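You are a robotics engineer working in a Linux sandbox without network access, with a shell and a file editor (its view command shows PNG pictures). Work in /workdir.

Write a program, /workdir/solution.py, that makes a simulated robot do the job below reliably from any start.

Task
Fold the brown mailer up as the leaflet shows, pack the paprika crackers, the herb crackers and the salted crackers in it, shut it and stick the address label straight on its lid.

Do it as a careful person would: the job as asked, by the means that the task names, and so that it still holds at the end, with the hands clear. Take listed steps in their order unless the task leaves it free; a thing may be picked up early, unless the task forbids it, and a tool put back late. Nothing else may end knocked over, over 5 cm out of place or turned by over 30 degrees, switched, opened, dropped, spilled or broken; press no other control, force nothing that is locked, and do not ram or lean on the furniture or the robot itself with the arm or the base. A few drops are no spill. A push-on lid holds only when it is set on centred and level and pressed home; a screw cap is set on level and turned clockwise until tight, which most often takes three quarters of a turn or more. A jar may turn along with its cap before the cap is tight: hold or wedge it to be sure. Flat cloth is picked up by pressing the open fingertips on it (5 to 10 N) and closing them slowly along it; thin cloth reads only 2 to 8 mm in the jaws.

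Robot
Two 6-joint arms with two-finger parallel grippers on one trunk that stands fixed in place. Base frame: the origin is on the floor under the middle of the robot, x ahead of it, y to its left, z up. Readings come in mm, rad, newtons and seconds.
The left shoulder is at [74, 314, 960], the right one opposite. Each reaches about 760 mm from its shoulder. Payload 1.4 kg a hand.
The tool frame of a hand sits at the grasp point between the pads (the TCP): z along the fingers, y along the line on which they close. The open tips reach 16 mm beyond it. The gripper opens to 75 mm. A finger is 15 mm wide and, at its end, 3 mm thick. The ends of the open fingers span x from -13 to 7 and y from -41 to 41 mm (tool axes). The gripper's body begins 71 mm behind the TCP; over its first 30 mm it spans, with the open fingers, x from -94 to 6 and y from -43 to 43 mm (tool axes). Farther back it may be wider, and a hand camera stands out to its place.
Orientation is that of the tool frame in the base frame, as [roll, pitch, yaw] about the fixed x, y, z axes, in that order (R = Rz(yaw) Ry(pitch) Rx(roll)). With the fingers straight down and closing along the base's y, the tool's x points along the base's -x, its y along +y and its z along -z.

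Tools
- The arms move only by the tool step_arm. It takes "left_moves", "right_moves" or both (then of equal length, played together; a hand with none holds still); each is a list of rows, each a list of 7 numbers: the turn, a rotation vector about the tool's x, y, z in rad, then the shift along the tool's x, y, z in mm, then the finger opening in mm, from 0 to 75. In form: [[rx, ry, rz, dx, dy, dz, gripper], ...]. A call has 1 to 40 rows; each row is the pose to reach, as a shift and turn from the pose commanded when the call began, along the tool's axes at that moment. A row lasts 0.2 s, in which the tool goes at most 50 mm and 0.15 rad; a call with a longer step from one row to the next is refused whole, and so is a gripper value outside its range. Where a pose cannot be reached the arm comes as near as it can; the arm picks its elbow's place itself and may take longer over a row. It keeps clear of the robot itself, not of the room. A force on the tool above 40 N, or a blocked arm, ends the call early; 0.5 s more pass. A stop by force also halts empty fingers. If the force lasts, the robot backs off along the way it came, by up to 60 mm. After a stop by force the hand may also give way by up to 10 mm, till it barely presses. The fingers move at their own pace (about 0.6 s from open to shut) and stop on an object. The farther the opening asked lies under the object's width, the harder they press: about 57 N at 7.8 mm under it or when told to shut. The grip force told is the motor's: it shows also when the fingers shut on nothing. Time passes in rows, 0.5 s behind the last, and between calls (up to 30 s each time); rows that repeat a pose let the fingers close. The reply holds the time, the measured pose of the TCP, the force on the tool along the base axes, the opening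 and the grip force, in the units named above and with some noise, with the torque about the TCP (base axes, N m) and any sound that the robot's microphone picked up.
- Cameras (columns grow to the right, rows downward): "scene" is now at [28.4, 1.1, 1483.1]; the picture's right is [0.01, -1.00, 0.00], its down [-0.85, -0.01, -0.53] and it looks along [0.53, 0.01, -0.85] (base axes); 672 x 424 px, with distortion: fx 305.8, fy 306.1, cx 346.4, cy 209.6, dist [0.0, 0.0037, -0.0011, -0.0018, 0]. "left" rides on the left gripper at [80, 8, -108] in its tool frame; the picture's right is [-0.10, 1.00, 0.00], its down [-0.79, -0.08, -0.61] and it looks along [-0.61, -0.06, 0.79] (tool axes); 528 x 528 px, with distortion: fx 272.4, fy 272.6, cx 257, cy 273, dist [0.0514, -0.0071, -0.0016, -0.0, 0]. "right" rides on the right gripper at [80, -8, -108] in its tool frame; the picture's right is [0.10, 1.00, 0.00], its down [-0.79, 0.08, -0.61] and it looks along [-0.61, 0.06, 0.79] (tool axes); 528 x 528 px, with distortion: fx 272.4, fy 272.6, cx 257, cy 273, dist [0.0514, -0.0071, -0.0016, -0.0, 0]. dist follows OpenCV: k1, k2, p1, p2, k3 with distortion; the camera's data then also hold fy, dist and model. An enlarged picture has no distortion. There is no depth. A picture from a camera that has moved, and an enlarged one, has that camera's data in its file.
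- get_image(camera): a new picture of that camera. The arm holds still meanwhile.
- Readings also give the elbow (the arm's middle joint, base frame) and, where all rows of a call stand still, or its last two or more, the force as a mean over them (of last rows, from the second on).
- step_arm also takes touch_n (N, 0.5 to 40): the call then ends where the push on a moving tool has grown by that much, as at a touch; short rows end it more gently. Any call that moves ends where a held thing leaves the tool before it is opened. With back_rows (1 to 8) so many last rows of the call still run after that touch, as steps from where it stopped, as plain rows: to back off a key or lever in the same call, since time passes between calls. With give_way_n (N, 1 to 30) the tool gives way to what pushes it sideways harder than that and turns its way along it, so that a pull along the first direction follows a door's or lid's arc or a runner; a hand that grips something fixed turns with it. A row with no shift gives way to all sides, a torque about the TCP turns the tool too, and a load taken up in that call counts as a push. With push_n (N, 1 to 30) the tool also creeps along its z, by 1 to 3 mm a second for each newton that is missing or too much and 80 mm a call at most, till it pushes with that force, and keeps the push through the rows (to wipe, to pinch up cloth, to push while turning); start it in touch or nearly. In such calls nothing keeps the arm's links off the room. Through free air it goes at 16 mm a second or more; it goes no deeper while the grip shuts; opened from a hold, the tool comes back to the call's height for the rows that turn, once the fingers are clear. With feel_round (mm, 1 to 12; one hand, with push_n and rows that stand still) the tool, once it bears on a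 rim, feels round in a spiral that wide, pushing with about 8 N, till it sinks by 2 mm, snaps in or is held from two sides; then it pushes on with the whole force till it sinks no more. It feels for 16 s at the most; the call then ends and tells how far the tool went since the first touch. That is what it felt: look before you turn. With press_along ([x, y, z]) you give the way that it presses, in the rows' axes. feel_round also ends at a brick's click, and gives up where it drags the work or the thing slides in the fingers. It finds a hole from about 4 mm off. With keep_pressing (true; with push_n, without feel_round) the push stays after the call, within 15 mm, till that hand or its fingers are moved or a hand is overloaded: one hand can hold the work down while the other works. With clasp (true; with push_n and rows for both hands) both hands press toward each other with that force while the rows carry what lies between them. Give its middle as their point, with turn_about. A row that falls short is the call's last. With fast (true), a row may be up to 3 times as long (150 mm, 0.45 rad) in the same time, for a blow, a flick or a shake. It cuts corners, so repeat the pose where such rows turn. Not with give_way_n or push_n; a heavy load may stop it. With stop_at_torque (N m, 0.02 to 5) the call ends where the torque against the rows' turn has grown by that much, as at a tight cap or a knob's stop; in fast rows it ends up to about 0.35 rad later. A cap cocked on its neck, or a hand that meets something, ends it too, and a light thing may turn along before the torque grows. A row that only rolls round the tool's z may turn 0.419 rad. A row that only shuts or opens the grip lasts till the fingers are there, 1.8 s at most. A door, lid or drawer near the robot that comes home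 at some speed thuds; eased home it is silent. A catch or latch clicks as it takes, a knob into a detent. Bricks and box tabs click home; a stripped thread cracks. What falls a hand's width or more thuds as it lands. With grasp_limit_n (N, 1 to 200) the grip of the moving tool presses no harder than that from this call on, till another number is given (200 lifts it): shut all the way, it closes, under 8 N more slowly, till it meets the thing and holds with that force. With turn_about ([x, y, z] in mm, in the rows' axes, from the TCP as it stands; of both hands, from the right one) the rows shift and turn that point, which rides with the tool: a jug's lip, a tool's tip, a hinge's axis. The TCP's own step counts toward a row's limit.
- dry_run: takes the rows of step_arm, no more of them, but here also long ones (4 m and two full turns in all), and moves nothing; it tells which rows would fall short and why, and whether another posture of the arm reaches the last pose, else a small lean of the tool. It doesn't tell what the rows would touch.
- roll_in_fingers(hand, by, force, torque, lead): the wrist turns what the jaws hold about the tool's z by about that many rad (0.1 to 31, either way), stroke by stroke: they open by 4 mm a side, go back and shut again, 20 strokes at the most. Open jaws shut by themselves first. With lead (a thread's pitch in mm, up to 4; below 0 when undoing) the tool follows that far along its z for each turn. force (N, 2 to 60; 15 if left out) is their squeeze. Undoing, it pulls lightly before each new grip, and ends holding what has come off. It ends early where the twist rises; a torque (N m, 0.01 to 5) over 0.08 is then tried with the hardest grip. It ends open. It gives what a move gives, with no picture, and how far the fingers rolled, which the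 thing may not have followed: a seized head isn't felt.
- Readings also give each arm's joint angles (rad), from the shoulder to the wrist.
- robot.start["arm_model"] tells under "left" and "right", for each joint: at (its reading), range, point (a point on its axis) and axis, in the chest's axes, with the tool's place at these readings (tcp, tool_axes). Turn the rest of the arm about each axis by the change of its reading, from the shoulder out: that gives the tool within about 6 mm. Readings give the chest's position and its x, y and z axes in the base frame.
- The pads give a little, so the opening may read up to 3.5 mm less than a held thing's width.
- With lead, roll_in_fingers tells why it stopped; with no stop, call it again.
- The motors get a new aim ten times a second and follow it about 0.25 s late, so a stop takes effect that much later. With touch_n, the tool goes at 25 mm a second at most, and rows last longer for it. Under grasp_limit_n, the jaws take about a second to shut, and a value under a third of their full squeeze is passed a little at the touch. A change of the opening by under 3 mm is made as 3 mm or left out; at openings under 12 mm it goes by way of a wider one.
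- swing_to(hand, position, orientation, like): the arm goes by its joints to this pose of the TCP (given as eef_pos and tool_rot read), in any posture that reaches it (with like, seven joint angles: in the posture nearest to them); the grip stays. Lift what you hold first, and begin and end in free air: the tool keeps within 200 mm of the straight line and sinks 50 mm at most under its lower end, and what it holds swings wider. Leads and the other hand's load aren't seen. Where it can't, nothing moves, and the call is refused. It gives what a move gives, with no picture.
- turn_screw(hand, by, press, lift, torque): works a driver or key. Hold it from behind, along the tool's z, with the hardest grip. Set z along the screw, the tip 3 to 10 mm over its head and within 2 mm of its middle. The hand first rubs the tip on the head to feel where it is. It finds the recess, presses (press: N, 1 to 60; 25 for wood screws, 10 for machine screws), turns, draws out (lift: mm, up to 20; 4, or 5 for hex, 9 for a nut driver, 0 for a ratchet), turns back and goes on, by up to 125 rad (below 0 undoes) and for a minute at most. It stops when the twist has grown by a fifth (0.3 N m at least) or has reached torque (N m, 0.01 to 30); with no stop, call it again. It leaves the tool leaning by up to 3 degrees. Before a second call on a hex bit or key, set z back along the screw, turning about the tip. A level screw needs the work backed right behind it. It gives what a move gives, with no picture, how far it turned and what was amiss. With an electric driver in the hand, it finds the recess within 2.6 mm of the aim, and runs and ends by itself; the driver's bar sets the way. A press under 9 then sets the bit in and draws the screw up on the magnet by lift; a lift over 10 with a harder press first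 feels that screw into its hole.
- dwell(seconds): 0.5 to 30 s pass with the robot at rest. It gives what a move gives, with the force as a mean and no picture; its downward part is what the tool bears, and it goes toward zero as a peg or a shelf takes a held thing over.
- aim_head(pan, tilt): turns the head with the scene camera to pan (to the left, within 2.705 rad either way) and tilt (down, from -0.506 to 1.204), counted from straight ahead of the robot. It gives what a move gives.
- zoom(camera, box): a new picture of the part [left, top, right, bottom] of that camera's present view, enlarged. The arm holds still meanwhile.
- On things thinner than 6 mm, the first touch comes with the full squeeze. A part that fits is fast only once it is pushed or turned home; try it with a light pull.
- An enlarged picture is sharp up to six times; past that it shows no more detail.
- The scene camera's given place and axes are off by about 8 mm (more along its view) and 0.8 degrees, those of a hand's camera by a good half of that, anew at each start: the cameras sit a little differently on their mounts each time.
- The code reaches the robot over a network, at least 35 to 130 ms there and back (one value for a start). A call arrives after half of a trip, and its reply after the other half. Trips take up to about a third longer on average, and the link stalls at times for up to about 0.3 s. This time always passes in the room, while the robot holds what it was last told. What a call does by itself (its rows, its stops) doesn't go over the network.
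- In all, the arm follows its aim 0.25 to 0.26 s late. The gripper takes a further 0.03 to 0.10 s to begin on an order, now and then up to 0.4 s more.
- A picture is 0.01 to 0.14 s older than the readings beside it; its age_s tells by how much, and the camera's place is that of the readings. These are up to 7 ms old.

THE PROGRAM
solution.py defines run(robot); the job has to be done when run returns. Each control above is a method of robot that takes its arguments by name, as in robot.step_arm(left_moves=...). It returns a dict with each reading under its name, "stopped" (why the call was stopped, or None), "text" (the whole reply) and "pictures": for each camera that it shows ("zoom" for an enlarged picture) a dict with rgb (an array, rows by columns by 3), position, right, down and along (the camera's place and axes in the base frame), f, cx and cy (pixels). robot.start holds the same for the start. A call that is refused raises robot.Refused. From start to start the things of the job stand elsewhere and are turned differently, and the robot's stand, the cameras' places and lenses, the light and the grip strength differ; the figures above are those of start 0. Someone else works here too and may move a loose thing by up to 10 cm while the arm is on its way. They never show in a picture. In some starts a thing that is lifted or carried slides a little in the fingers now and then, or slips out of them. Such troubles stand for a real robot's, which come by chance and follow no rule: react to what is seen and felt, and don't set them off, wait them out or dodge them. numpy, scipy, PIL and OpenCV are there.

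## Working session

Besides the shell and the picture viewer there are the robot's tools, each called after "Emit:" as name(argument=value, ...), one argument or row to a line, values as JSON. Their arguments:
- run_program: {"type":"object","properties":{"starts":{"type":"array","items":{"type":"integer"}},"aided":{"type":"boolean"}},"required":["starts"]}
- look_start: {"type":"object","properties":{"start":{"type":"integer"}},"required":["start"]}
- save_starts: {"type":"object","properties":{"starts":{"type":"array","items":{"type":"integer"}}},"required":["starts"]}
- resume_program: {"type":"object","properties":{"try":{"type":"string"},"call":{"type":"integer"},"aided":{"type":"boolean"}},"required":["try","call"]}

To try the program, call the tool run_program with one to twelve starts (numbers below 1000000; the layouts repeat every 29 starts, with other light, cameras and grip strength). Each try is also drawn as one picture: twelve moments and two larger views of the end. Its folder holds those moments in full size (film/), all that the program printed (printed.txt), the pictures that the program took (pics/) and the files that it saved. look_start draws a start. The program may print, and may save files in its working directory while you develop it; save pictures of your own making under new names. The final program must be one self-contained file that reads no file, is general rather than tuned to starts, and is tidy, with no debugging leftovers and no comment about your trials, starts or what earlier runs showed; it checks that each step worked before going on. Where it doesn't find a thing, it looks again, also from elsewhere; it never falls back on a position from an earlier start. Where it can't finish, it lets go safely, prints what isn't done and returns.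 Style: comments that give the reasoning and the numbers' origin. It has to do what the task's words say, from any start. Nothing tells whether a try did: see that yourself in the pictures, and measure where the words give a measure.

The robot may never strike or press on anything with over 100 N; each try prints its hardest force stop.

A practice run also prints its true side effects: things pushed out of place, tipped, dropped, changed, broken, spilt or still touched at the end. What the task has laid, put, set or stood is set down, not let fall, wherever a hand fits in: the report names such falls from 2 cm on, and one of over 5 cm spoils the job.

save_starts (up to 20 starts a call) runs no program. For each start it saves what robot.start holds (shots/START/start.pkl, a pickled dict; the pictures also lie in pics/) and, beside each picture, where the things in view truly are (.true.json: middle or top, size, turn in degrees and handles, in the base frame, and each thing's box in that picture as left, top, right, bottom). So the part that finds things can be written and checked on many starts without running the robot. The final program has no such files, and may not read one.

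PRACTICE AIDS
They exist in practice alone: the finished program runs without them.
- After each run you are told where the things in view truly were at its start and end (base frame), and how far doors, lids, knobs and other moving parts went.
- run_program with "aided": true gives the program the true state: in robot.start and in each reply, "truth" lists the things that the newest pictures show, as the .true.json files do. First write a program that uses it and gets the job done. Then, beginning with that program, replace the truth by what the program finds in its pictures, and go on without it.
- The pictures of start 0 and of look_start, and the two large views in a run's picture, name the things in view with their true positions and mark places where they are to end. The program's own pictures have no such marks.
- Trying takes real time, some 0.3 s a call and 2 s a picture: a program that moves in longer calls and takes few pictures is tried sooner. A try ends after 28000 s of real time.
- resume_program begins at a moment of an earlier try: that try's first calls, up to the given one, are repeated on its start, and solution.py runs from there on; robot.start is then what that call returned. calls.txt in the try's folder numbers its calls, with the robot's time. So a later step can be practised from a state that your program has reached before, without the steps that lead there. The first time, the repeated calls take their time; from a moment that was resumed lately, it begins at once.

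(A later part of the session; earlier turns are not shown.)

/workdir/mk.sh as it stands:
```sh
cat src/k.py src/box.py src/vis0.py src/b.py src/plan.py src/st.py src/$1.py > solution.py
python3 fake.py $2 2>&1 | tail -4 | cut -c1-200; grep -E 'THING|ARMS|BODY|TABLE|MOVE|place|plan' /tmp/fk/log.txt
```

```bash
cd /workdir && cat src/b.py src/plan.py
```

```text
import pickle
from PIL import Image
LOG=open('log.txt','w')
def log(*a): print(*a,file=LOG,flush=True)
PLAY=np.radians([0.16,0.7,0.43,0.24,0.33,0.27]); KP=np.array([80,80,80,10,10,10.])
def at(P=None,R=None,g=None,F=(0,0,0),M=(0,0,0)): return (P,R,g,np.r_[F,M].astype(float))
class Arm:
    def __init__(a,name,off): a.name=name; a.s=SIDE[name]; a.off=np.array(off); a.g=75
    def sync(a,q): a.qc=q.copy(); a.qd=q.copy(); a.sg=np.zeros(6); a.W=np.zeros(6)
class Bot:
    """waypoints are at(tip, R, grip, force, moment) in the mailer frame (origin on the table)"""
    def __init__(b,robot,off,M):
        b.r=robot; b.last=robot.start; b.M=M; b.n=0; b.rec=[]; b.edge=285; b.truth=[]; b.ang={}
        b.arm={h:Arm(h,off[h]) for h in off}
        for h,a in b.arm.items(): a.sync(b.q(h)); a.g=b.last[h+'_grip_width']
    def q(b,h):
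        R=Rotation.from_euler('xyz',b.last[h+'_tool_rot']).as_matrix(); return ik(SIDE[h],b.last[h+'_eef_pos']+16*R[:,2],R)[0]
    def true(b,h,q):
        P,R,_,_=fk(SIDE[h],q+b.arm[h].off); C,Rm=b.M; return Rm.T@(P-C),Rm.T@R
    def pose(b,h): return b.true(h,b.q(h))
    def aim(b,h): return b.true(h,b.arm[h].qd)
    def solve(b,h,P,R):
        C,Rm=b.M; q,sl=ik(SIDE[h],C+Rm@P,Rm@R)
        if sl<0.01: raise RuntimeError(f'unreachable {h} {P} {np.degrees(q)}')
        return q-b.arm[h].off
    def path(b,h,way,v,w):
        a=b.arm[h]; P,R=b.aim(h); out=[]; g,q,sg,W,qc=a.g,a.qd,a.sg,a.W,a.qc
        for P1,R1,g1,W1 in way:
            P1=P if P1 is None else np.asarray(P1,float); R1=R if R1 is None else R1; g=g if g1 is None else g1
            rv=logr(R.T@R1); n=max(1,int(np.ceil(max(np.linalg.norm(P1-P)/v,np.linalg.norm(rv)/w,np.linalg.norm((W1-W)[:3])/5))))
            for k in range(1,n+1):
                q1=b.solve(h,P+(P1-P)*k/n,R@rodr(rv*k/n)); sg=np.clip(sg+(q1-q)/np.radians(0.08),-1,1); q=q1; Wk=W+(W1-W)*k/n
                p,r,pts,axs=fk(a.s,q); tau=np.cross(axs,p-pts)@(b.M[1]@Wk[:3])/1000+axs@(b.M[1]@Wk[3:])
                c=q+PLAY*sg+tau/KP; out+=[(x,g,q,sg,Wk) for x in b.split(a,qc,c)]; qc=c
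            P,R,W=P1,R1,W1
        return out
    def split(b,a,q0,q1):
        for m in range(1,80):
            qs=np.linspace(q0,q1,m+1); P,R,_,_=fk(a.s,qs); P=P-16*R[...,2]
            if np.linalg.norm(np.diff(P,axis=0),axis=1).max()<48 and np.linalg.norm(logr(np.swapaxes(R[:-1],1,2)@R[1:]),axis=1).max()<.145 and np.abs(q1-q0).max()/m<.25: return list(qs[1:])
    def swing(b,tag='',**to):
        ps={}
        for h,(P,R,g,_) in to.items():
            a=b.arm[h]; q=b.solve(h,np.asarray(P,float),R); sg=np.sign(q-a.qd)
            ps[h]=[(x,a.g if g is None else g,x-PLAY*sg,sg,np.zeros(6)) for x in b.split(a,a.qc,q+PLAY*sg)]
        return b.play(ps,tag)
    def resync(b,h):
        a=b.arm[h]; P,R,_,_=fk(a.s,a.qd)
        b.last=b.r.swing_to(hand=h,position=(P-16*R[:,2]).tolist(),orientation=Rotation.from_matrix(R).as_euler('xyz').tolist(),like=to_robot(a.s,a.qd).tolist()); b.n+=1; a.sync(a.qd); b.save()
    def go(b,left=None,right=None,v=35,w=0.11,tag='',**kw):
        return b.play({h:b.path(h,wy,v,w) for h,wy in (('left',left),('right',right)) if wy},tag,**kw)
    def check(b,ps,n):
        B={h:body(a.s,np.array([p[2] for p in ps[h]] if h in ps else [a.qd]*n)+a.off,a.g) for h,a in b.arm.items()}; o=[]
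        (C1,r1),(C2,r2)=B.values(); d=(np.linalg.norm(C1[:,:,None]-C2[:,None],axis=-1)-r1[:,None]-r2).min((1,2))
        if d.min()<12: o.append('ARMS %.0f@%d/%d'%(d.min(),d.argmin(),n))
        for h in ps:
            C,r=B[h]; d=boxgap(C,r,[0,0,500],[162,400,360]).min(1)
            if d.min()<5: o.append('BODY %.0f@%d/%d'%(d.min(),d.argmin(),n))
            far=np.minimum(np.linalg.norm(C-C[:,:1],axis=-1),np.linalg.norm(C-C[:,len(FINGER),None],axis=-1))>30; d=np.where(far,boxgap(C,r,[b.edge+400,0,700],[400,900,43]),99).min(1)
            if d.min()<2: o.append('TABLE %.0f@%d/%d'%(d.min(),d.argmin(),n))
            for k,(c,Rk,half) in b.things.items():
                d=boxgap((C-c)@Rk,r,0,half).min(1)
                if d.min()<8: o.append('THING %s %.0f@%d/%d'%(k,d.min(),d.argmin(),n))
            if getattr(b,'fake',0):
                P,R,_,_=fk(SIDE[h],np.array([p[2] for p in ps[h]])+b.arm[h].off); T=fold(b.ang)
                for k in PANELS:
                    pts=(CLOUD[k]@T[k][0].T+T[k][1])@b.M[1].T+b.M[0]; d=np.array([handgap(p,r,x[1],pts) for p,r,x in zip(P,R,ps[h])])
                    if d.min()<6: o.append('NEAR %s:%s %.0f@%d'%(h[0],k,d.min(),d.argmin()))
        return o
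    def play(b,ps,tag='',**kw):
        n=max(len(p) for p in ps.values())
        for h in ps: ps[h]+=[ps[h][-1]]*(n-len(ps[h]))
        warn=b.check(ps,n)
        for i in range(0,n,40):
            args={}
            for h,p in ps.items():
                a=b.arm[h]; P,R,_,_=fk(a.s,np.array([a.qc]+[x[0] for x in p[i:i+40]])); P=P-16*R[...,2]
                args[h+'_moves']=np.c_[logr(R[0].T@R[1:]),(P[1:]-P[0])@R[0],[x[1] for x in p[i:i+40]]].tolist()
            b.last=b.r.step_arm(**args,**kw); b.n+=1
            for h,p in ps.items(): a=b.arm[h]; a.qc,a.g,a.qd,a.sg,a.W=p[i:i+40][-1]
            short=[h for h in ps if any(k.startswith(h+' hand out of reach') for k in b.last)]
            if b.last['stopped'] or short:
                for h in (b.arm if b.last['stopped'] else short): b.arm[h].sync(b.q(h)); b.arm[h].stale=True
                break
        b.save()
        extra=[l[:150] for l in b.last['text'].split('\n') if l and not l.startswith(('left_','right_','time','chest','head','stops so','left joints','right joints','truth'))]
        I=lambda v: ','.join('%d'%x for x in np.round(v)); o=[]
        for h in ps:
            P,R=b.pose(h); q,r=b.true(h,ps[h][-1][2]); o+=[h[0].upper(),'e'+I(P-q),'F'+I(b.M[1].T@b.last[h+'_ft_force']),'g%.1f'%b.last[h+'_grip_width']]
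        c=b.note(b.last)
        if tag or extra or warn: log(b.n,tag,*o,'|',*c,*extra,*warn)
        return b.last
    def note(b,r,show=True):
        b.truth=r.get('truth') or b.truth; o=[]; b.shown=getattr(b,'shown',{})
        for t in r.get('truth',[]):
            if 'now' in t: k=''.join(w[0] for w in t['name'].split()[2:]); b.ang[k]=t['now']; v=np.array([t['now']]); tol=2.5
            elif t['name']=='brown mailer': k='box'; v=np.r_[b.M[1].T@(np.array(t['centre'])-b.M[0]),t['yaw']+90,t['tilt']]; tol=2.5
            else: continue
            if show and np.abs(v-b.shown.get(k,0)).max()>tol: b.shown[k]=v; o.append(k+'='+','.join('%d'%x for x in np.round(v)))
        return sorted(o)
    def save(b):
        b.rec.append((b.n,pickle.dumps(dict(arm={h:a.__dict__ for h,a in b.arm.items()},M=b.M,ang=getattr(b,'ang',{})))))
        pickle.dump(b.rec,open('rec.pkl','wb'))
    def resume(b,run,n):
        b.rec=[r for r in pickle.load(open(f'/workdir/runs/{run}/rec.pkl','rb')) if r[0]<=n]; d=pickle.loads(b.rec[-1][1])
        for h in b.arm: b.arm[h].__dict__.update(d['arm'][h])
        b.M=d['M']; b.ang=d['ang']; b.n=n; log(*b.note(b.r.start))
    def place(b,x,y,yaw): b.M=(np.array([x,y,740.]),rot(Z,yaw))
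    def rebase(b):
        t=[t for t in b.truth if t['name']=='brown mailer']
        if t: b.place(*t[0]['centre'][:2],t[0]['yaw']+90); log(b.n,'rebase',b.M[0][:2],t[0]['yaw']+90)
        b.save()
    def look(b,tag='',cam='scene',c=(30,0,40),half=200):
        if cam=='scene':
            u=b.scene.proj(b.M[0]+b.M[1]@np.array(c,float)); k=half*0.36
            r=b.r.zoom(camera='scene',box=[float(x) for x in (u[0]-k,u[1]-k*.63,u[0]+k,u[1]+k*.63)])
        else: r=b.r.get_image(camera=cam)
        b.n+=1; (tag!='obs') and Image.fromarray(list(r['pictures'].values())[0]['rgb']).save(f'v{b.n:03d}_{tag}.png'); b.note(r,False); b.save()
def bot5(robot):
    o={'left':[0.04,0.8,-0.9,2.54,2.48,-0.27],'right':[-0.68,-1.21,1.89,-2.36,-2.12,-1.33]}
    b=Bot(robot,{h:np.radians(o[h])*[-s,1,1,1,s,-s] for h,s in SIDE.items()},(np.array([450,-120,740.]),rot(Z,0)))
    b.scene=View(pickle.load(open('/workdir/shots/5/start.pkl','rb'))['pictures']['scene'])
    b.things=dict(tray=(np.array([419,238,752.]),rot(Z,2),np.array([85,130,12])),feeder=(np.array([485,-450,777.]),rot(Z,0),np.array([70,75,45])),label=(np.array([442,-450,815.]),rot(Z,0),np.array([40,30,3])),leaflet=(np.array([860,-120,840.]),rot(Z,0),np.array([60,150,100]))); b.edge=280
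    return b
def wallax(e,th):
    t=np.radians(th); return np.array([e*56.5,0,1.4]),np.array([e*np.cos(t),0,np.sin(t)]),np.array([-e*np.sin(t),0,np.cos(t)])
def earpose(e,th,be,psi,var,s=1,h=24,a=18,back=0,side=0):
    o,r,n=wallax(e,th); be,p=np.radians([be,psi]); E=np.cos(be)*Y*s+np.sin(be)*n; m=-np.sin(be)*Y*s+np.cos(be)*n
    z=-(np.cos(p)*E+np.sin(p)*r); x=var*(np.cos(p)*r-np.sin(p)*E)
    return o+s*94.8*Y+h*r+a*E-back*z+side*m, np.stack([x,np.cross(z,x),z],-1)
def wallpose(e,th,y,lean,h=28,back=0,side=0,var=1):
    o,r,n=wallax(e,th); p=np.radians(lean); z=-(np.cos(p)*r+np.sin(p)*Y)
    return o+y*Y+h*r-back*z+side*n, frame(z,var*n)
def ori(az,tilt,spin): return rot(Z,az)@rot(Y,tilt)@rot(Z,spin-az)@DOWN
def moved(w,R,o=0*Z,t=0): return (o+R@(w[0]-o)+t,R@w[1],*w[2:])
def other(h): return 'left' if h=='right' else 'right'
G=np.array([(a,t,sp) for t in (0,20,35,45,55) for a in (range(-180,180,20) if t else [0]) for sp in range(-180,180,20)],float)
RG=ori(*G.T)
NF=len(FINGER); KEY=np.r_[0,5,10,20,23,NF+np.array([0,5,10,20,23]),2*NF:2*NF+len(PALM)+9]
def roomgap(b,s,q,g,table=True):
    B,r=body(s,q,g); tips=np.minimum(np.linalg.norm(B-B[...,:1,:],axis=-1),np.linalg.norm(B-B[...,NF,None,:],axis=-1))<35
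    c=np.minimum(np.where(tips|(not table),99,boxgap(B,r,[b.edge+400,0,700],[400,900,43])),boxgap(B,r,[0,0,500],[162,400,360]))
    for C,R,half in b.things.values(): c=np.minimum(c,boxgap((B-C)@R,r,0,half))
    return c.min(-1),B,r
def armgap(b,h,B,r,w=None):
    o=b.arm[other(h)]; C,rc=body(o.s,(o.qd+o.off) if w is None else w,o.g)
    return (np.linalg.norm(B[...,KEY,None,:]-C[...,None,KEY,:],axis=-1)-r[KEY,None]-rc[KEY]).min((-1,-2))-10
def gap(b,h,q,g,pts):
    s=SIDE[h]; c,B,r=roomgap(b,s,q,g); P,R,_,_=fk(s,q); pts=pts@b.M[1].T+b.M[0]; d=np.linalg.norm(B[...,-9:,None,:]-pts[::5],axis=-1).min(-1)-r[-9:]
    return np.min([c,armgap(b,h,B,r),handgap(P,R,g,pts),d.min(-1)],0)
def reach(b,h,P,R): return ik(SIDE[h],P@b.M[1].T+b.M[0],b.M[1]@R)
def route(b,h,stations,Rs=RG,names=G,pref=0,want=12):
    turn=np.degrees(np.arccos(np.clip((Rs.reshape(-1,9)@Rs.reshape(-1,9).T-1)/2,-1,1))); turn=(turn**2/100+turn/10).astype(np.float32); cl=[]
    for P,g,pts in stations:
        q,sl=reach(b,h,np.broadcast_to(P(Rs) if callable(P) else P,(len(Rs),3)),Rs); ok=sl>.12; c=np.full(len(Rs),-50.); c[ok]=gap(b,h,q[ok],g,pts); cl.append(c)
    cost=[np.maximum(0,want-c)**2+pref for c in cl]; tot=cost[0]; back=[]
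    for c in cost[1:]: t=tot[:,None]+turn; back.append(t.argmin(0)); tot=t.min(0)+c
    i=[tot.argmin()]
    for k in back[::-1]: i.append(k[i[-1]])
    i=i[::-1]; log('route',int(tot.min()),*['/'.join('%d'%x for x in names[j])+':%d'%c[j] for j,c in zip(i,cl)])
    return Rs[i]
def parkq(s): return ik(s,np.array([270,s*330,1010.]),rot(Y,-15)@DOWN)[0]
def move(b,h,w=None,tag=''):
    a=b.arm[h]; s=a.s; q0=a.qd+a.off; q1=parkq(s) if w is None else b.solve(h,np.asarray(w[0],float),w[1])+a.off; g=a.g if w is None or w[2] is None else w[2]
    N=[q0,q1,parkq(s)]
    for q in (q0,q1):
        P,R,_,_=fk(s,q); k,sl=ik(s,P+np.array([50*Z,-60*R[:,2],120*Z-30*R[:,2],60*Z+70*s*Y,90*Z-70*X,200*Z-60*X]),R); N+=list(k[sl>.05])
    N=np.array(N); i,j=np.triu_indices(len(N),1); t=np.linspace(0,1,14)[:,None]; Q=N[i,None]*(1-t)+N[j,None]*t
    L=np.linalg.norm(np.diff(fk(s,Q)[0],axis=1),axis=-1).sum(1)+60*np.abs(N[i]-N[j]).max(1); pts=cloud(b.ang)
    c=np.array([gap(b,h,x,max(g,a.g),pts) for x in Q]); D=np.zeros((len(N),len(N))); D[i,j]=20+L*(1+(np.maximum(0,25-c)**2).mean(1)/15+50*(c[:,1:-1].min(1)<3))
    pre=dijkstra(D,directed=False,indices=1,return_predecessors=True)[1]; k=0; rows=[]; qc=a.qc; q=a.qd; worst=99
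    while k!=1:
        worst=min(worst,c[(i==min(k,pre[k]))&(j==max(k,pre[k]))][0,1:-1].min())
        k=pre[k]; sg=np.sign(N[k]-a.off-q); q=N[k]-a.off; rows+=[(x,a.g if pre[k]!=1 and k!=1 else g,x-PLAY*sg,sg,np.zeros(6)) for x in b.split(a,qc,q+PLAY*sg)]; qc=q+PLAY*sg
    if worst<8: log('MOVE',h,tag,'gap %.0f'%worst)
    b.play({h:rows},tag)
    if getattr(a,'stale',False): b.resync(h); a.stale=False
def best_place(b,poses,ang,yaws,xs=range(320,441,20),dys=(-60,-40,-20,0,20,40,60),want=20,pairs=()):
    C=np.array([(x,b.M[0][1]+dy,a) for x in xs for dy in dys for a in yaws],float); O=np.c_[C[:,:2],0*C[:,0]+740]; Rz=rot(Z,C[:,2]); K={'way':np.linalg.norm(O-b.M[0],axis=1)*.05+.3*np.abs(C[:,2]-np.mean(yaws))}
    Qs=[]
    for k,(h,(P,R,g,_)) in enumerate(poses):
        q,sl=ik(SIDE[h],O+Rz@P,Rz@R); c,B,r=roomgap(b,SIDE[h],q,g,False); K['gap%d'%k]=np.maximum(0,want-c)**2*.3; K['ik%d'%k]=np.maximum(0,.3-sl)**2*3000+1e3*(sl<.05); Qs.append(B[:,KEY])
    for i,j in pairs: K['arms%d%d'%(i,j)]=np.maximum(0,25-(np.linalg.norm(Qs[i][:,:,None]-Qs[j][:,None],axis=-1)-r[KEY,None]-r[KEY]).min((1,2)))**2*.3
    pts=O[:,None]+cloud(ang)[::2]@np.swapaxes(Rz,1,2)
    for n,(c,R,half) in b.things.items(): K[n]=np.maximum(0,15-boxgap((pts-c)@R,0,0,half).min(1))**2*3
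    front=O[:,0]-56.5*np.abs(Rz[:,0,0])-98*np.abs(Rz[:,0,1]); K['edge']=np.maximum(0,b.edge+5-front)**2
    k=sum(K.values()).argmin(); log('place',C[k],*['%s=%d'%(n,v[k]) for n,v in K.items() if v[k]>3]); return C[k]
def observe(b,**hint):
    b.look('obs'); b.rebase()
```

```bash
cd /workdir && cat src/st.py src/e21.py
```

```text
def both(f): return {h:f(s) for h,s in SIDE.items()}
def push_out(b,to):
    R=rot(Y,-12)@DOWN; P=lambda s,x,z: np.array([x,s*188,z])
    for h,s in SIDE.items(): move(b,h,at(P(s,70,50),R,0))
    b.go(**both(lambda s:[at(P(s,70,12))]))
    b.go(**both(lambda s:[at(P(s,70,1)),at(F=[0,0,-2]),at(P(s,60,1),F=[-1.5,0,-2])]),v=3,tag='touch')
    b.place(*to)
    b.go(**both(lambda s:[at(P(s,60,1),R,F=[-1.5,0,-2])]*2),v=12,tag='push')
    b.go(**both(lambda s:[at(P(s,68,15)),at(P(s,75,60))]))
def press(P,F): return [at(P)]+[at(P,F=[0,0,-f]) for f in np.arange(2,F+1,2.5)]
def holdpose(h,th=85,g=0,y=45,lean=30,hh=30,F=(0,0,0),M=(0,0,0),**k):
    s=SIDE[h]; return at(*wallpose(-1,th,s*y,s*lean,h=hh,var=s,**k),g,F,M)
def front_wall(b,yR=-38,t=17):
    RL=rot(X,-40)@rot(Z,-90)@DOWN; H=np.array([14,45,3.])
    R=rot(Y,-t)@rot(X,28)@rot(Z,90)@DOWN; m=R[:,1]*np.sign(R[0,1]); dn=rot(Y,-t)@-Z
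    def B(th,f=0.,gap=0):
        o,r,n=wallax(-1,th); return at(o+57.5*r-1.4*n+yR*Y+dn*24+m*(37.5-gap),R,75,n*3.5*min(th/12,1)-f*r)
    def A(th,load=1):
        o,r,n=wallax(-1,th); return at(o+40*r-1.4*n+yR*Y+m*37.5,R,75,load*4.5*n)
    L=lambda f: at(F=[-f,0,-15])
    move(b,'left',at(H+Z*50,RL,50)); move(b,'right',at(B(0,0,12)[0]-dn*55,R,75))
    b.go(left=[at(H+Z*10)],right=[B(0,0,12)],v=15)
    b.go(left=press(H,15),v=3,tag='hold')
    b.go(right=[B(0),B(0,2),B(0,4),B(0,6),B(0,7)],left=[L(f) for f in (0,0,0,0,1,2,3)],v=4,tag='press')
    b.go(right=[B(th,f) for th,f in ((4,7),(8,7),(14,6.5))],v=4,tag='lift')
    b.go(right=[B(th,f) for th,f in ((22,5.5),(30,4.5))],v=4,tag='lift')
    b.go(right=[B(th,f) for th,f in ((45,2.5),(60,1))],left=[L(2)],v=5,tag='lift')
    b.go(right=[A(th) for th in (75,90,105,120,135)],v=8,tag='crease')
    b.go(right=[A(th,0) for th in (120,105,90,78)],left=[L(0)],tag='back')
    b.go(right=[holdpose('right',82,g) for g in (30,0,0,0,0,0)],v=10,tag='shut')
    b.go(left=[at(H),at(H+[0,30,60])],v=15); b.ang['fw']=82
def carry(b,h,to):
    P,R=b.aim(h); b.place(*to); b.go(**{h:[at(P,R)]},v=15,w=.05,tag='carried')
def take_wall(b,h,**k):
    move(b,h,holdpose(h,80,36,back=50,**k)); b.go(**{h:[holdpose(h,80,36,**k)]+[holdpose(h,82,0,**k)]*5+[holdpose(h,85,**k)]},v=12,tag='take wall'); b.ang['fw']=85
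def bear(b,h,F=10): b.go(**{h:[at(F=[0,0,-f]) for f in np.arange(2.5,F+1,2.5)]},tag='bear')
def let_go(b,h,back=50,g=30):
    P,R=b.aim(h); b.go(**{h:[at(P,R)]*2+[at(P,R,g)]*3+[at(P-back*R[:,2])]},v=20)
def crank_plan(b,e,psi,ths,var=-1,h=26,a=18):
    BE=np.arange(-40,61,5.); L=np.array([0,8,16,24.]); cost=[]
    for th in ths:
        PR=[earpose(e,th,be,psi,var,h=h,a=a) for be in BE]; P=np.array([p for p,_ in PR])[:,None]+L[:,None]*Z; R=np.array([r for _,r in PR])[:,None]
        q,sl=reach(b,'left',P,R); cost.append(np.abs(BE)[:,None]+L*(1 if th<115 else 10)+30*np.maximum(0,8-roomgap(b,1,q,3)[0])+3000*np.maximum(0,.1-sl))
    S=np.array([(x,y) for x in BE for y in L]); T=((S[:,None]-S)**2).sum(-1)*.1; tot=cost[0].ravel(); back=[]
    for c in cost[1:]: t=tot[:,None]+T; back.append(t.argmin(0)); tot=t.min(0)+c.ravel()
    i=[tot.argmin()]
    for k in back[::-1]: i.append(k[i[-1]])
    log('plan',tot.min(),S[i[::-1]].T.tolist())
    return S[i[::-1]]
def back_wall(b,psi=30,roll=14,top=132):
    o=wallax(-1,0)[0]; piv=np.array([0,-222,0.]); up=lambda w,k: moved(w,rot(X,roll*k),piv)
    ep=lambda k,th,g,be=5,**kw: up(moved(at(*earpose(1,th,be,psi,-1,h=30,a=20,**kw),g),rot(Y,5*k),o),k)
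    poses=[('right',up(holdpose('right',75),1)),('left',ep(1,0,56,back=60)),('right',holdpose('right')),('left',ep(0,45,0,15)),('left',moved(ep(0,90,0,0),np.eye(3),t=15*Z)),('left',moved(ep(0,top,0,-8),np.eye(3),t=10*Z))]
    carry(b,'right',best_place(b,poses,dict(fw=80),range(0,41,5),pairs=[(0,1),(2,3)]))
    H=at(*b.aim('right')); observe(b)
    H=at(*b.aim('right')); b.go(right=[up(moved(H,rot(Y,-7),o),1)],tag='roll')
    move(b,'left',ep(1,0,56,back=60)); b.go(left=[ep(1,0,56)],v=12,tag='fork'); b.look('fork',cam='left')
    b.go(left=[ep(1,0,0)]*5,tag='shut')
    b.go(left=[ep(k,45-45*k,0,10-5*k) for k in (.75,.5,.25,0)],right=[up(H,k) for k in (.75,.5,.25,0)],tag='down'); b.ang['bw']=45
    let_go(b,'right'); move(b,'right')
    ths=np.r_[np.arange(45,top-5,10.),top]; S=crank_plan(b,1,psi,ths,h=30,a=20)
    def w(th,g=0,m=0.2,**k):
        be,lift=[np.interp(th,ths,S[:,i]) for i in (0,1)]; P,R=earpose(1,th,be,psi,-1,h=30,a=20,**k)
        return at(P+Z*lift,R,g,[0,0,-1.5*(lift<4)],[0,-m,0])
    b.go(left=[w(t) for t in ths[1:]],tag='crank'); b.look('top')
    b.go(left=[w(t,m=0) for t in np.linspace(top,75,6)[1:]],tag='back'); let_go(b,'left',70,26); b.ang['bw']=70
    move(b,'left'); observe(b)
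def flap_in(b,h,name,r,a,top=155):
    s=SIDE[h]; flat=('base',)+tuple(n+k for n in 'lr' if b.ang.get(n+'ow',0)<10 for k in ('ow','wt','iw')); ang=dict(b.ang)
    def tip(be,off=5):
        R,t=fold({**ang,name:be})[name]; p=R@[r,s*a,-off]+t; p[2]=max(p[2],15); return p
    def pts(be):
        A={**ang,name:be}; R,t=fold(A)[name]; return np.vstack([cloud(A,skip=(name,)+flat),(CLOUD[name]+[0,0,10])@R.T+t])
    BE=[0,25,50,75,100,120,140,top,130,100]
    st=[(tip(0,26)+[0,s*40,40],0,pts(0)),(tip(0,24),0,pts(0))]+[(tip(be),0,pts(be)) for be in BE]+[(tip(85,18),0,pts(80)),(tip(85,18)+[0,s*30,30],0,pts(80))]
    W=[at(x[0],R,0) for x,R in zip(st,route(b,h,st))]
    move(b,h,W[0]); b.go(**{h:W[1:2]},v=12); b.go(**{h:W[2:10]},v=12,tag='top'); b.go(**{h:W[10:]},v=20,tag='away'); b.ang[name]=80
def arc(s,c,r,a,off=3,x=0):
    a=np.radians(a); return np.array([x,s*(c[0]+r*np.cos(a)+off*np.sin(a)),c[1]+r*np.sin(a)-off*np.cos(a)])
def ears(b,h,extra=()):
    s=SIDE[h]; o=other(h); take_wall(b,o)
    poses=[(o,holdpose(o))]+[(h,at([x,s*y,z],ori(s*az,t,s*sp),0)) for x,y,z,az,t,sp in ((80,173,60,80,40,10),(75,133,20,80,45,10),(35,70,25,135,55,25),(-70,133,20,120,55,-80),(-30,65,20,85,55,-90))]
    carry(b,o,best_place(b,poses+list(extra),b.ang,range(-30,31,10),pairs=[(0,3),(0,5)])); bear(b,o)
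    for e in (1,-1): observe(b); flap_in(b,h,h[0]+'fb'[e>0]+'e',e*74.5,133)
def under(s,y,z): return at([0,s*y,z],rot(X,-s*48)@rot(Y,-15)@DOWN,0)
def lift_flap(b,h,roll=9,piv=130,back=True):
    s=SIDE[h]; o=other(h); H=at(*b.aim(o)); A=lambda a,off=5: at(arc(s,(98.2,1.4),102,a,off))
    move(b,h,under(s,255,95)); b.go(**{o:[moved(H,rot(X,s*roll),np.array([0,-s*piv,0]))]},tag='roll')
    b.go(**{h:[under(s,240,50),under(s,200,14)]},v=20,tag='under')
    b.go(**{h:[A(a) for a in (15,25,35)],o:[H,at(F=[0,0,-3]),at(F=[0,0,-6])]},v=20,tag='35')
    b.go(**{h:[A(a) for a in (45,60,75,90,98)]},v=15,tag='90')
    if b.ang[h[0]+'ow']<80 and not getattr(b,'fake',0): raise RuntimeError('flap')
    b.go(**{h:[A(a) for a in (85,70,55,45)]+[under(s,225,80)]},v=25,tag='back'); b.ang[h[0]+'ow']=40
def barpose(s,th,f=0,up=0):
    o,r,n=wallax(1,th); p=o+45*r+45*n; return at([0,s*74,p[2]+up],rot(X,-s*48)@rot(Z,-s*90)@DOWN,np.clip(2*p[0]-5,0,75),[0,0,-f])
def bars(b,h,F=10):
    s=SIDE[h]; move(b,h,barpose(s,55,0,45)); b.go(**{h:[barpose(s,55,0,8)]})
    b.go(**{h:[barpose(s,th,f) for th,f in ((55,0),(60,1),(65,2),(70,2.5),(75,3),(80,3.5),(85,4),(90,5),(92,F),(92,F))]},v=3,tag='bars'); b.look('bars')
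def lidpose(h,th,g=0,F=(0,0,0),back=0):
    s=SIDE[h]; P,R=wallpose(1,th,s*72,s*62,h=105,var=s); R=rot(Y,-max(0,78-th))@R; return at(P-back*R[:,2],R,g,F)
def take_lid(b,h):
    th=b.ang['bw']; move(b,h,lidpose(h,th,70,back=90)); b.go(**{h:[lidpose(h,th,70)]},v=20); b.go(**{h:[lidpose(h,th,0)]*5},tag='lid')
    w=lidpose(h,th); o=wallax(1,max(th,78)); o=w[0]-105*o[1]; o[1]=0
    b.go(**{h:[moved(at(*w[:3],[0,0,-f]),rot(Y,-k*(91-max(th,78))),o,wallax(1,0)[0]-o) for k,f in ((.3,2),(.6,4),(1,6),(1,8))]},v=5,tag='upright'); b.ang['bw']=90
def die(s,p,tilt,g=56,F=(0,0,0),lean=30):
    R=rot(X,-s*tilt)@rot(Y,-lean)@DOWN; return at(p+R[:,1]*s*g/2-5*X,R,g,F)
def roll_over(b,h):
    s=SIDE[h]; P=lambda y,z: np.array([0,s*y,z]); A=lambda a,tilt,g,off=3: die(s,arc(s,(98.2,1.4),102,a,off),tilt,g,lean=15+15*min(a,90)/90)
    a0=b.ang[h[0]+'ow']; move(b,h,die(s,P(245,70),48,0,lean=15)); b.go(**{h:[die(s,P(230,30),48,0,lean=15),A(a0-10,48,0)]},v=20)
    b.go(**{h:[A(a,t,g) for a,t,g in ((35,45,0),(50,40,0),(62,35,14),(70,35,28),(78,35,42),(86,35,56),(92,35,56))]},v=15,tag='90')
    B=lambda a,tilt: die(s,arc(s,(96,60),45,90+a),tilt,F=-2.5*P(np.cos(np.radians(a)),np.sin(np.radians(a))))
    b.go(**{h:[B(a,35-a*.25) for a in (15,30,45,60)]},v=10,tag='60')
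    b.go(**{h:[B(a,35-a*.25) for a in (75,90,100)]},v=8,tag='flat'); b.look('flat',cam=h)
    K=lambda y,z,tilt,out=102: die(s,P(y,z),tilt,(out-y)/np.cos(np.radians(tilt)),(0,0,-2))
    b.go(**{h:[K(54,46,8,106),K(59,36,5,104),K(65,26,2)]},v=5,tag='down'); b.look('down',cam=h)
    b.go(**{h:[K(y,z,0) for y,z in ((69,22),(73,19),(77,16),(81,14),(85,13))]},v=5,tag='close'); b.look('close',cam=h)
    b.go(**{h:[at(P(95,13)-5*X,g=11)]*5},tag='11'); b.look('11',cam=h)
    b.go(**{h:[at(P(95,13)-5*X,g=0)]*8},tag='squeeze'); b.look('squeeze',cam=h)
def first_side(b):
    ears(b,'right'); let_go(b,'left'); move(b,'left'); move(b,'right'); observe(b)
    ears(b,'left',[('left',under(1,240,50)),('left',under(1,200,14)),('right',lidpose('right',62)),('left',die(1,np.array([0,65,30]),0,37))])
    lift_flap(b,'left'); b.go(right=[holdpose('right',90)]); let_go(b,'right'); observe(b)
    take_lid(b,'right'); observe(b); roll_over(b,'left')
def two(s,A,B,z,F=(0,0,0)):
    m=np.array([1,s,1.]); A,B=np.array(A)*m,np.array(B)*m; y=unit(B-A); z=np.array(z)*m; R=frame(z-y*(y@z),s*y); g=min(75,np.linalg.norm(B-A))
    return at(A+y*g/2,R,g,np.array(F)*m)
def twist_over(b,h):
    s=SIDE[h]; P=lambda y,z: np.array([0,s*y,z]); A=lambda a,tilt,g,off=3: die(s,arc(s,(98.2,1.4),102,a,off),tilt,g,lean=15+15*min(a,90)/90)
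    a0=b.ang[h[0]+'ow']; move(b,h,die(s,P(245,70),48,0,lean=15)); b.go(**{h:[die(s,P(230,30),48,0,lean=15),A(a0-10,48,0)]},v=20)
    b.go(**{h:[moved(A(a,t,g),np.eye(3),t=-X*min(28,a-30)) for a,t,g in ((35,45,0),(50,40,0),(62,35,14),(70,35,28),(78,35,42),(86,35,56),(92,35,56))]},v=15,tag='90')
    def T(a,x,B,z,fx=0): return two(s,arc(1,(96,60),45,90+a,x=x),B,z,[fx,-2.5*np.cos(np.radians(a)),-2.5*np.sin(np.radians(a))])
    b.go(**{h:[T(15,-35,(-70,142,72),(.5,-.5,-.7)),T(30,-35,(-95,110,72),(.5,-.4,-.7)),T(50,-35,(-103,84,68),(.4,-.3,-.8)),T(75,-35,(-103,72,46),(.4,-.25,-.8))]},v=10,tag='60')
    b.go(**{h:[T(75,-18,(-52,78,46),(.5,-.25,-.8),2.5)]},v=5,tag='push')
    b.go(**{h:[T(88,-18,(-52,78,43),(.5,-.2,-.8),2.5),T(100,-18,(-52,78,40),(.5,-.1,-.9),2.5)]},v=8,tag='flat')
    b.go(**{h:[T(100,-22,(-72,84,42),(.5,-.1,-.9)),T(100,-22,(-68,108,42),(.5,-.1,-.9)),T(100,-18,(-36,121,42),(.5,-.15,-.85)),T(100,-5,(-5,110,45),(.5,-.15,-.85))]},v=12,tag='round')
    K=lambda y,z,tilt,out=102: die(s,P(y,z),tilt,(out-y)/np.cos(np.radians(tilt)),(0,0,-2))
    b.go(**{h:[K(54,46,8,106),K(59,36,5,104),K(65,26,2)]},v=5,tag='down')
    b.go(**{h:[K(y,z,0) for y,z in ((69,22),(73,20),(77,19))]},v=5,tag='close')
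def show(b,h):
    f=b.last[h+'_finger_force']; b.look('obs',cam=h); log('   ',*[b.ang[k] for k in ('fw','bw',h[0]+'ow',h[0]+'wt',h[0]+'iw')],'N',f)
def sidepose(s,z=28,g=0,F=(0,0,0),lean=25,tilt=0): return at([-8,s*95,z],rot(X,-s*tilt)@rot(Y,-lean)@DOWN,g,F)
def anchor(b,h):
    s=SIDE[h]; move(b,h,sidepose(s,85,40)); b.go(**{h:[sidepose(s,g=40)]+[sidepose(s)]*5},v=15,tag='anchor')
def roll2(b,h):
    s=SIDE[h]; P=lambda y,z: np.array([0,s*y,z]); A=lambda a,tilt,g,off=3: die(s,arc(s,(98.2,1.4),102,a,off),tilt,g,lean=15+15*min(a,90)/90)
    a0=b.ang[h[0]+'ow']; move(b,h,die(s,P(245,70),48,0,lean=15)); b.go(**{h:[die(s,P(230,30),48,0,lean=15),A(a0-10,48,0)]},v=20)
    b.go(**{h:[A(a,t,g) for a,t,g in ((45,42,0),(62,35,14),(70,35,28),(78,35,42),(86,35,56),(92,35,56))]},v=15,tag='90')
    B=lambda a,tilt: die(s,arc(s,(96,60),45,90+a),tilt,F=-2.5*P(np.cos(np.radians(a)),np.sin(np.radians(a))))
    b.go(**{h:[B(a,35-a*.25) for a in (15,30,45,60,75,90,100)]},v=10,tag='flat')
    K=lambda y,z,tilt,out=102: die(s,P(y,z),tilt,(out-y)/np.cos(np.radians(tilt)),(0,0,-2))
    b.go(**{h:[K(54,46,8,106),K(59,36,5,104),K(65,26,2)]},v=5,tag='down')
    b.go(**{h:[K(y,z,0) for y,z in ((69,22),(73,20),(77,19))]},v=5,tag='close'); show(b,h)
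def seat(b,h):
    s=SIDE[h]; P=lambda y,z: np.array([-5,s*y,z])
    b.go(**{h:[at(P(94,15),g=0)]*8},tag='shut'); show(b,h)
    b.go(**{h:[at(P(94,17),g=7)]*4},tag='7'); show(b,h)
    for z,F in ((13,12),(10,16),(8,20)):
        b.go(**{h:[at(P(94,z),F=[0,0,-F])]*3},v=3,tag='drag%d'%F); show(b,h)
    b.go(**{h:[at(P(94,14))]*3},v=3,tag='rest'); b.go(**{h:[at(g=14)]*3+[at(g=36)]*3+[at(P(94,85))]},tag='open'); show(b,h)
    if b.ang[h[0]+'ow']<85 and not getattr(b,'fake',0): raise RuntimeError('sprang open')
    R=rot(Y,-15)@rot(Z,s*45)@DOWN; P=lambda z:[0,s*92,z]
    b.go(**{h:[at(P(80),R,0),at(P(68),R,0)]}); b.go(**{h:press(P(59),20)+[at(F=[0,0,-20])]*3},v=3,tag='press'); b.go(**{h:[at(P(62))]*2+[at(P(100))]},v=15,tag='off'); show(b,h)
def run(robot):
    b=bot5(robot); b.resume('060_start5',115)
    b.go(left=[at(F=[0,0,0])]); move(b,'right'); carry(b,'left',(345,-20,-10)); observe(b)
    lift_flap(b,'right'); b.go(left=[holdpose('left',85)]); carry(b,'left',(350,-62,-5)); let_go(b,'left'); move(b,'left'); observe(b)
    take_lid(b,'right'); observe(b); twist_over(b,'left'); seat(b,'left')
    anchor(b,'left'); let_go(b,'right',80,60); move(b,'right'); carry(b,'left',(370,0,0)); bear(b,'left'); observe(b)
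    roll2(b,'right'); seat(b,'right'); move(b,'right'); observe(b); log(b.ang)
```

View /workdir/pics/leaf.png

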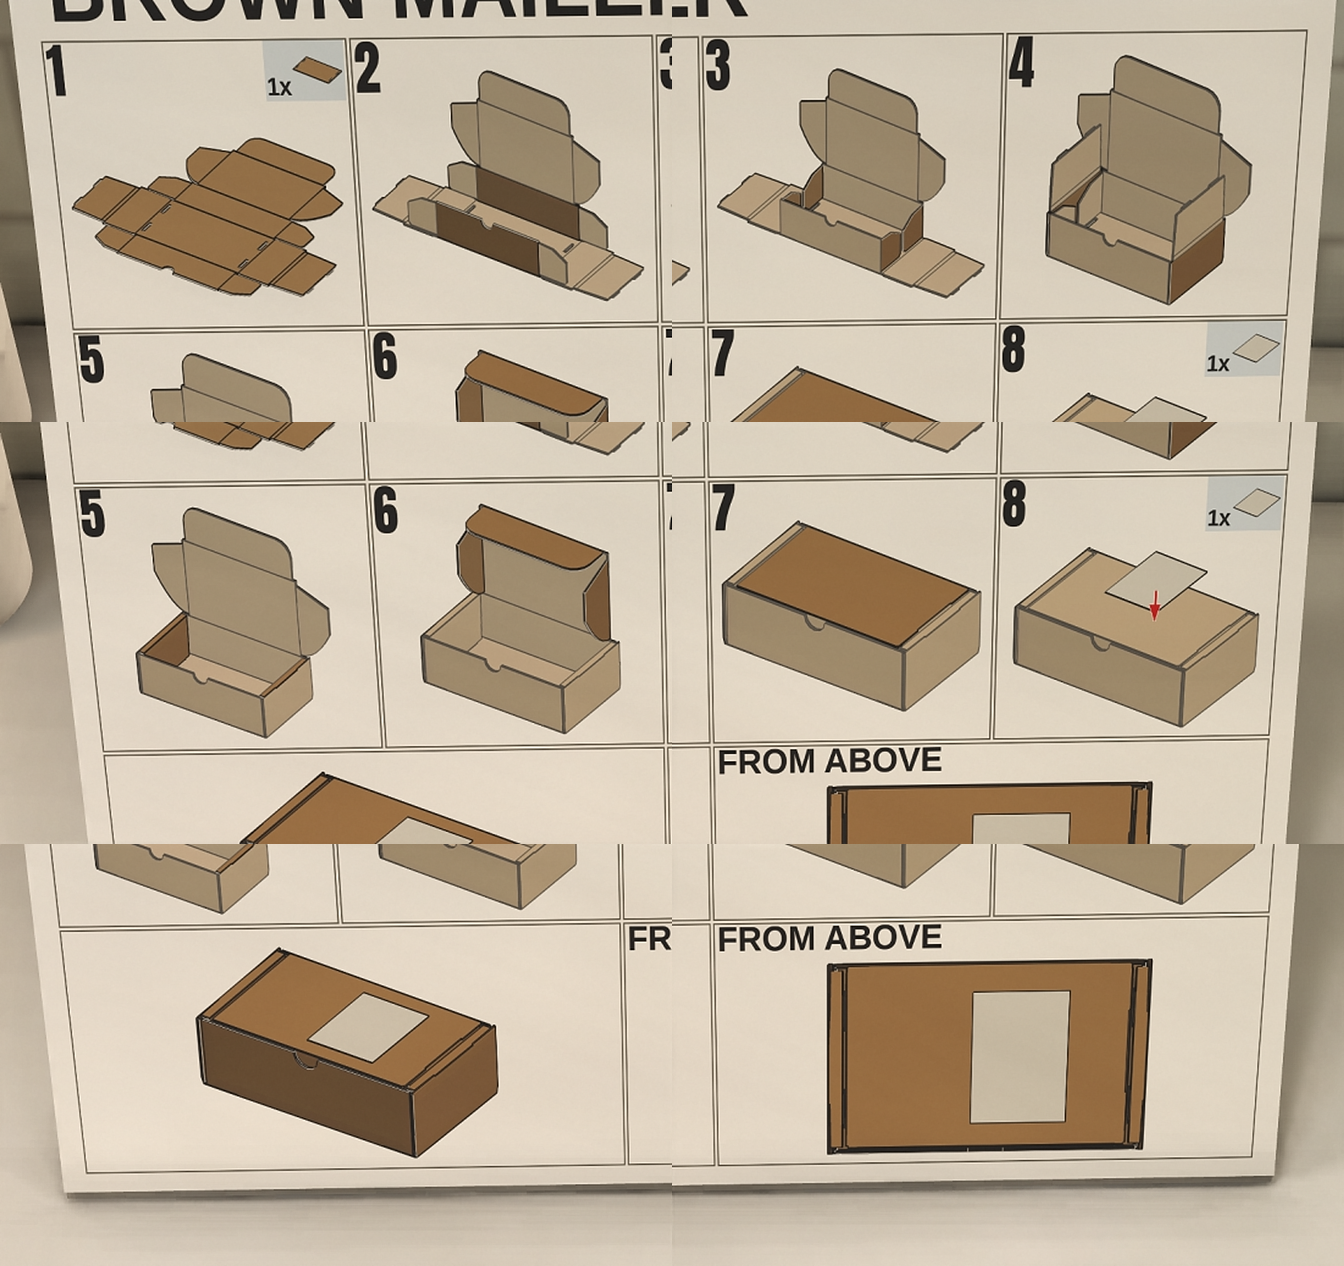

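```bash
cd /workdir && cat runs/061_start5/log.txt | cut -c1-220 | tail -20; cat runs/060_start5/log.txt | cut -c1-220 | tail -32; cat fake.py; cat src/vis0.py; ls runs/060_start5 runs/058_start5
```

```text
fw=84 lfe=72 low=26 rbe=75 rfe=72
118 carried L e4,-3,3 F1,-1,0 g2.5 | box=3,0,3,-10,1
119 rebase [348. -21.] -10.0
121 roll L e2,-1,2 F2,0,-1 g2.6 | box=-2,8,9,-9,5 fw=80 low=29
122 under R e-2,-42,43 F0,0,1 g0.0 | right hand out of reach, approached as far as the arm can: row 3 (row 3: the arm would meet the robot's body; short by 8.0 mm and 0.0 rad)
123 35 L e3,0,10 F-2,0,1 g2.5 R e-2,-56,0 F0,0,1 g0.0 | box=1,5,6,-8,2 fw=83 right hand out of reach, approached as far as the arm can: row 1 (row 1: the arm would meet the robot's body; short by 21.0 mm and 0.017 rad)
124 90 R e-5,-1,-5 F-1,-1,1 g0.0 |
169 down t=348 r err [-4.2  1.3 -3. ] [-0.1  1.1  0.4] F [-3 -1  4] M [ 0  1 -2] g 37.4
        box [-1  9  1] yaw 8 tilt 0 lbe=82 lfe=72 liw=37 low=19 lwt=49 rbe=98 rfe=97 riw=9 rwt=152
170 close t=349 r err [-3.6  2.8 -1.5] [0.1 0.9 0.3] F [0 1 4] M [-6  4 -4] g 25.2
        box [-1  9  1] yaw 8 tilt 0 lbe=82 lfe=71 liw=37 low=19 lwt=49 rbe=104 rfe=102 riw=10 rwt=157
{'fw': 79.9, 'bw': 89.6, 'row': -0.0, 'rwt': 157.4, 'riw': 9.9} 0.1
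172 shut t=352 r err [-2.2  7.4  3.3] [0.7 0.3 1.5] F [-2  2  3] M [-22  -8   2] g 17.3
        box [0 9 3] yaw 9 tilt 1 lbe=82 lfe=71 liw=37 low=20 lwt=49 rbe=100 rfe=98 riw=10 row=-5 rwt=157
{'fw': 79.9, 'bw': 89.6, 'row': -4.7, 'rwt': 157.0, 'riw': 10.4} 8.8
174 drag6 t=353 r err [-3.1  8.1  2.6] [0.6 0.5 2.1] F [-3  3 11] M [-36 -10   8] g 18.2
        box [0 9 2] yaw 9 tilt 0 lbe=82 lfe=71 liw=37 low=19 lwt=49 rbe=103 rfe=101 riw=10 row=-1 rwt=157
{'fw': 79.9, 'bw': 89.6, 'row': -0.9, 'rwt': 156.7, 'riw': 10.4} 13.7
176 drag12 t=354 r err [-4.2  8.7  4.2] [0.7 0.9 2.2] F [-3  2 20] M [-38  10  -7] g 18.5
        box [0 9 1] yaw 9 tilt 0 lbe=82 lfe=71 liw=37 low=19 lwt=49 rbe=103 rfe=101 riw=10 rwt=157
{'fw': 79.9, 'bw': 89.6, 'row': -0.1, 'rwt': 157.0, 'riw': 10.4} 15.1
178 drag16 t=355 r err [-5.9  8.5  4.6] [0.8 1.3 2.1] F [-6  3 26] M [-44  10 -18] g 18.7
        box [0 9 1] yaw 9 tilt 0 lbe=82 lfe=71 liw=37 low=19 lwt=49 rbe=104 rfe=102 riw=11 rwt=157
{'fw': 79.9, 'bw': 89.6, 'row': -0.1, 'rwt': 157.1, 'riw': 10.8} 16.0
180 drag20 t=356 r err [-10.2   7.6   2.3] [0.7 2.2 1.8] F [-6  2 30] M [-39   8 -13] g 18.9
        box [0 9 1] yaw 9 tilt 0 lbe=82 lfe=71 liw=37 low=19 lwt=49 rbe=105 rfe=102 riw=11 rwt=157
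{'fw': 79.9, 'bw': 89.6, 'row': -0.1, 'rwt': 157.0, 'riw': 11.5} 17.2
182 rest t=358 r err [-1.4  9.8  4.5] [0.9 0.1 2. ] F [-3  3  5] M [-30  -4   6] g 17.7
        box [0 9 2] yaw 9 tilt 0 lbe=82 lfe=71 liw=37 low=19 lwt=49 rbe=104 rfe=102 riw=12 rwt=157
183 open t=361 r err [-0.8  2.3 -1.4] [0.3 0.4 0.6] F [ 1  1 -1] M [ 1 -3  0] g 35.5
        box [0 9 2] yaw 9 tilt 0 lbe=82 lfe=71 liw=37 llw=-2 low=19 lwt=49 rbe=75 rfe=72 riw=2 rlw=-1
{'fw': 79.9, 'bw': 89.6, 'row': -0.5, 'rwt': 156.8, 'riw': 2.2} 0.1
186 press t=367 r err [-52.4 -15.3 -45.1] [-3.8 11.2 -0. ] F [1 0 0] M [-1 -3  5] g 0.0
        box [0 9 1] yaw 9 tilt 0 lbe=82 lfe=71 liw=37 low=19 lwt=49 rbe=75 rfe=12 riw=1 rwt=87
187 off t=369 r err [-1.1 -0.2 -1.9] [-0.2  0.4 -0.2] F [ 1  1 -1] M [-4 -4  1] g 0.0
        box [0 9 2] yaw 9 tilt 0 lbe=83 lfe=71 liw=37 llw=-2 low=19 lwt=49 rbe=75 rfe=38 riw=1 rlw=-1
{'fw': 79.9, 'bw': 89.6, 'row': -0.0, 'rwt': 86.8, 'riw': 0.8} 40.3
190 rebase [394. -35. 740.] 9.0
{'fw': 70.9, 'bw': 90.6, 'riw': 0.8, 'rfe': 38.0, 'rwt': 86.8, 'row': -0.0, 'rlw': -1.4, 'rbe': 75.3, 'l': -1.8, 'tf': -0.3, 'lfe': 71.1, 'low': 19.1, 'lwt': 49.3, 'lbe': 82.6, 'liw': 37.3, 'llw': -1.6}
import sys,os,pickle,numpy as np,runpy
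os.makedirs('/tmp/fk',exist_ok=True); os.chdir('/tmp/fk')
g=runpy.run_path('/workdir/solution.py'); G=g['run'].__globals__
class Fake:
    Refused=Exception
    def __init__(s): s.start=pickle.load(open('/workdir/shots/%s/start.pkl'%(sys.argv[1] if len(sys.argv)>1 else 5),'rb'))
    def __getattr__(s,k): return lambda **kw: dict(s.start,text='',stopped=None,truth=[],pictures=dict(s.start['pictures'],zoom=s.start['pictures']['scene']))
B=G['Bot']; B.fake=1; q0=B.q
B.q=lambda s,h: s.arm[h].qd if hasattr(s.arm[h],'qd') else q0(s,h)
B.look=lambda s,*a,**k: None
g['run'](Fake()); print('plan ok')
def mirror(pts): return [(x,-y) for x,y in pts]
HALF=[(-103.5,0),(-104.9,5.2),(-108.6,9),(-114,10.5),(-114,95.5),(-112,96),(-110.3,123.4),(-96.3,147.7),(-62.8,147.7),(-59.3,144.5),
      (-58,144.5),(-58,157.3),(-53.5,157.3),(-50.8,219.6),(-40.5,219.6),(-38.5,222.5),(-20,222.5),(-18,219.6),(18,219.6),(20,222.5),(38.5,222.5),(40.5,219.6),
      (50.8,219.6),(53.5,157.3),(58,157.3),(58,144.5),(59.3,144.5),(62.8,147.7),(96.3,147.7),(110.3,123.4),(112,96),(117,96),(119.5,99),(123.5,105),(131.3,113.3),(147.8,126.4),(163.5,136.1),(200.3,136.1),(217.2,87.7),
      (223.7,87.7),(223.7,82.2),(254.5,82.2),(262.5,80.6),(269.3,76),(273.9,69.2),(275.5,61),(275.5,0)]
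OUTLINE=np.array(HALF+mirror(HALF[-2:0:-1]))
def samples(poly,step):
    P=[];N=[]
    for a,b in zip(poly,np.roll(poly,-1,0)):
        L=np.linalg.norm(b-a)
        if L<7: continue
        n=max(1,int((L-4)/step)); d=(b-a)/L
        for k in range(n): P.append(a+d*(2+(L-4)*(k+.5)/n)); N.append([-d[1],d[0]])
    return np.array(P),np.array(N)
class View:
    def __init__(s,pic):
        s.rgb=pic['rgb']; s.P=np.array(pic['position'],float)
        s.R=Rotation.from_matrix(np.stack([pic['right'],pic['down'],pic['along']],1)).as_matrix()
        s.f=np.array([pic['f'],pic.get('fy',pic['f'])]); s.c=np.array([pic['cx'],pic['cy']]); s.dist=pic.get('dist')
    def px(s,d):
        z=np.maximum(d[...,2],1e-3); x=d[...,0]/z; y=d[...,1]/z
        if s.dist is not None:
            k1,k2,p1,p2,k3=s.dist; r2=np.minimum(x*x+y*y,3); g=1+k1*r2+k2*r2*r2+k3*r2**3
            x,y=x*g+2*p1*x*y+p2*(r2+2*x*x), y*g+p1*(r2+2*y*y)+2*p2*x*y
        return np.stack([x,y],-1)*s.f+s.c
    def proj(s,X,P=None,R=None):
        return s.px((X-(s.P if P is None else P))@(s.R if R is None else R))
def bil(im,uv):
    sh=uv.shape[:-1]; u=uv.reshape(sh[0],-1,2).astype(np.float32)
    o=cv2.remap(im,u[...,0],u[...,1],cv2.INTER_LINEAR,borderMode=cv2.BORDER_CONSTANT,borderValue=np.nan)
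    return o.reshape(sh+im.shape[2:])
runs/058_start5:
calls.txt
film
film.png
log.txt
pics
printed.txt
rec.pkl
solution.py

runs/060_start5:
calls.txt
film
film.png
log.txt
pics
printed.txt
rec.pkl
solution.py
```

```bash
cd /workdir && sed -i "s/carry(b,'left',(345,-20,-10))/carry(b,'left',(378,-15,0))/" src/e21.py && bash mk.sh e21
```

```text
plan ok
134  L e0,0,0 F0,0,1 g75.0 | THING tray -1@4/5 NEAR l:liw 5@4
156 carried L e0,0,0 F0,0,1 g75.0 | THING tray 8@4/5 NEAR l:lfe 1@4 NEAR l:lbe 6@4
157 bear L e0,0,0 F0,0,1 g75.0 | THING tray 8@0/4 NEAR l:lfe 1@0 NEAR l:lbe 6@0
```

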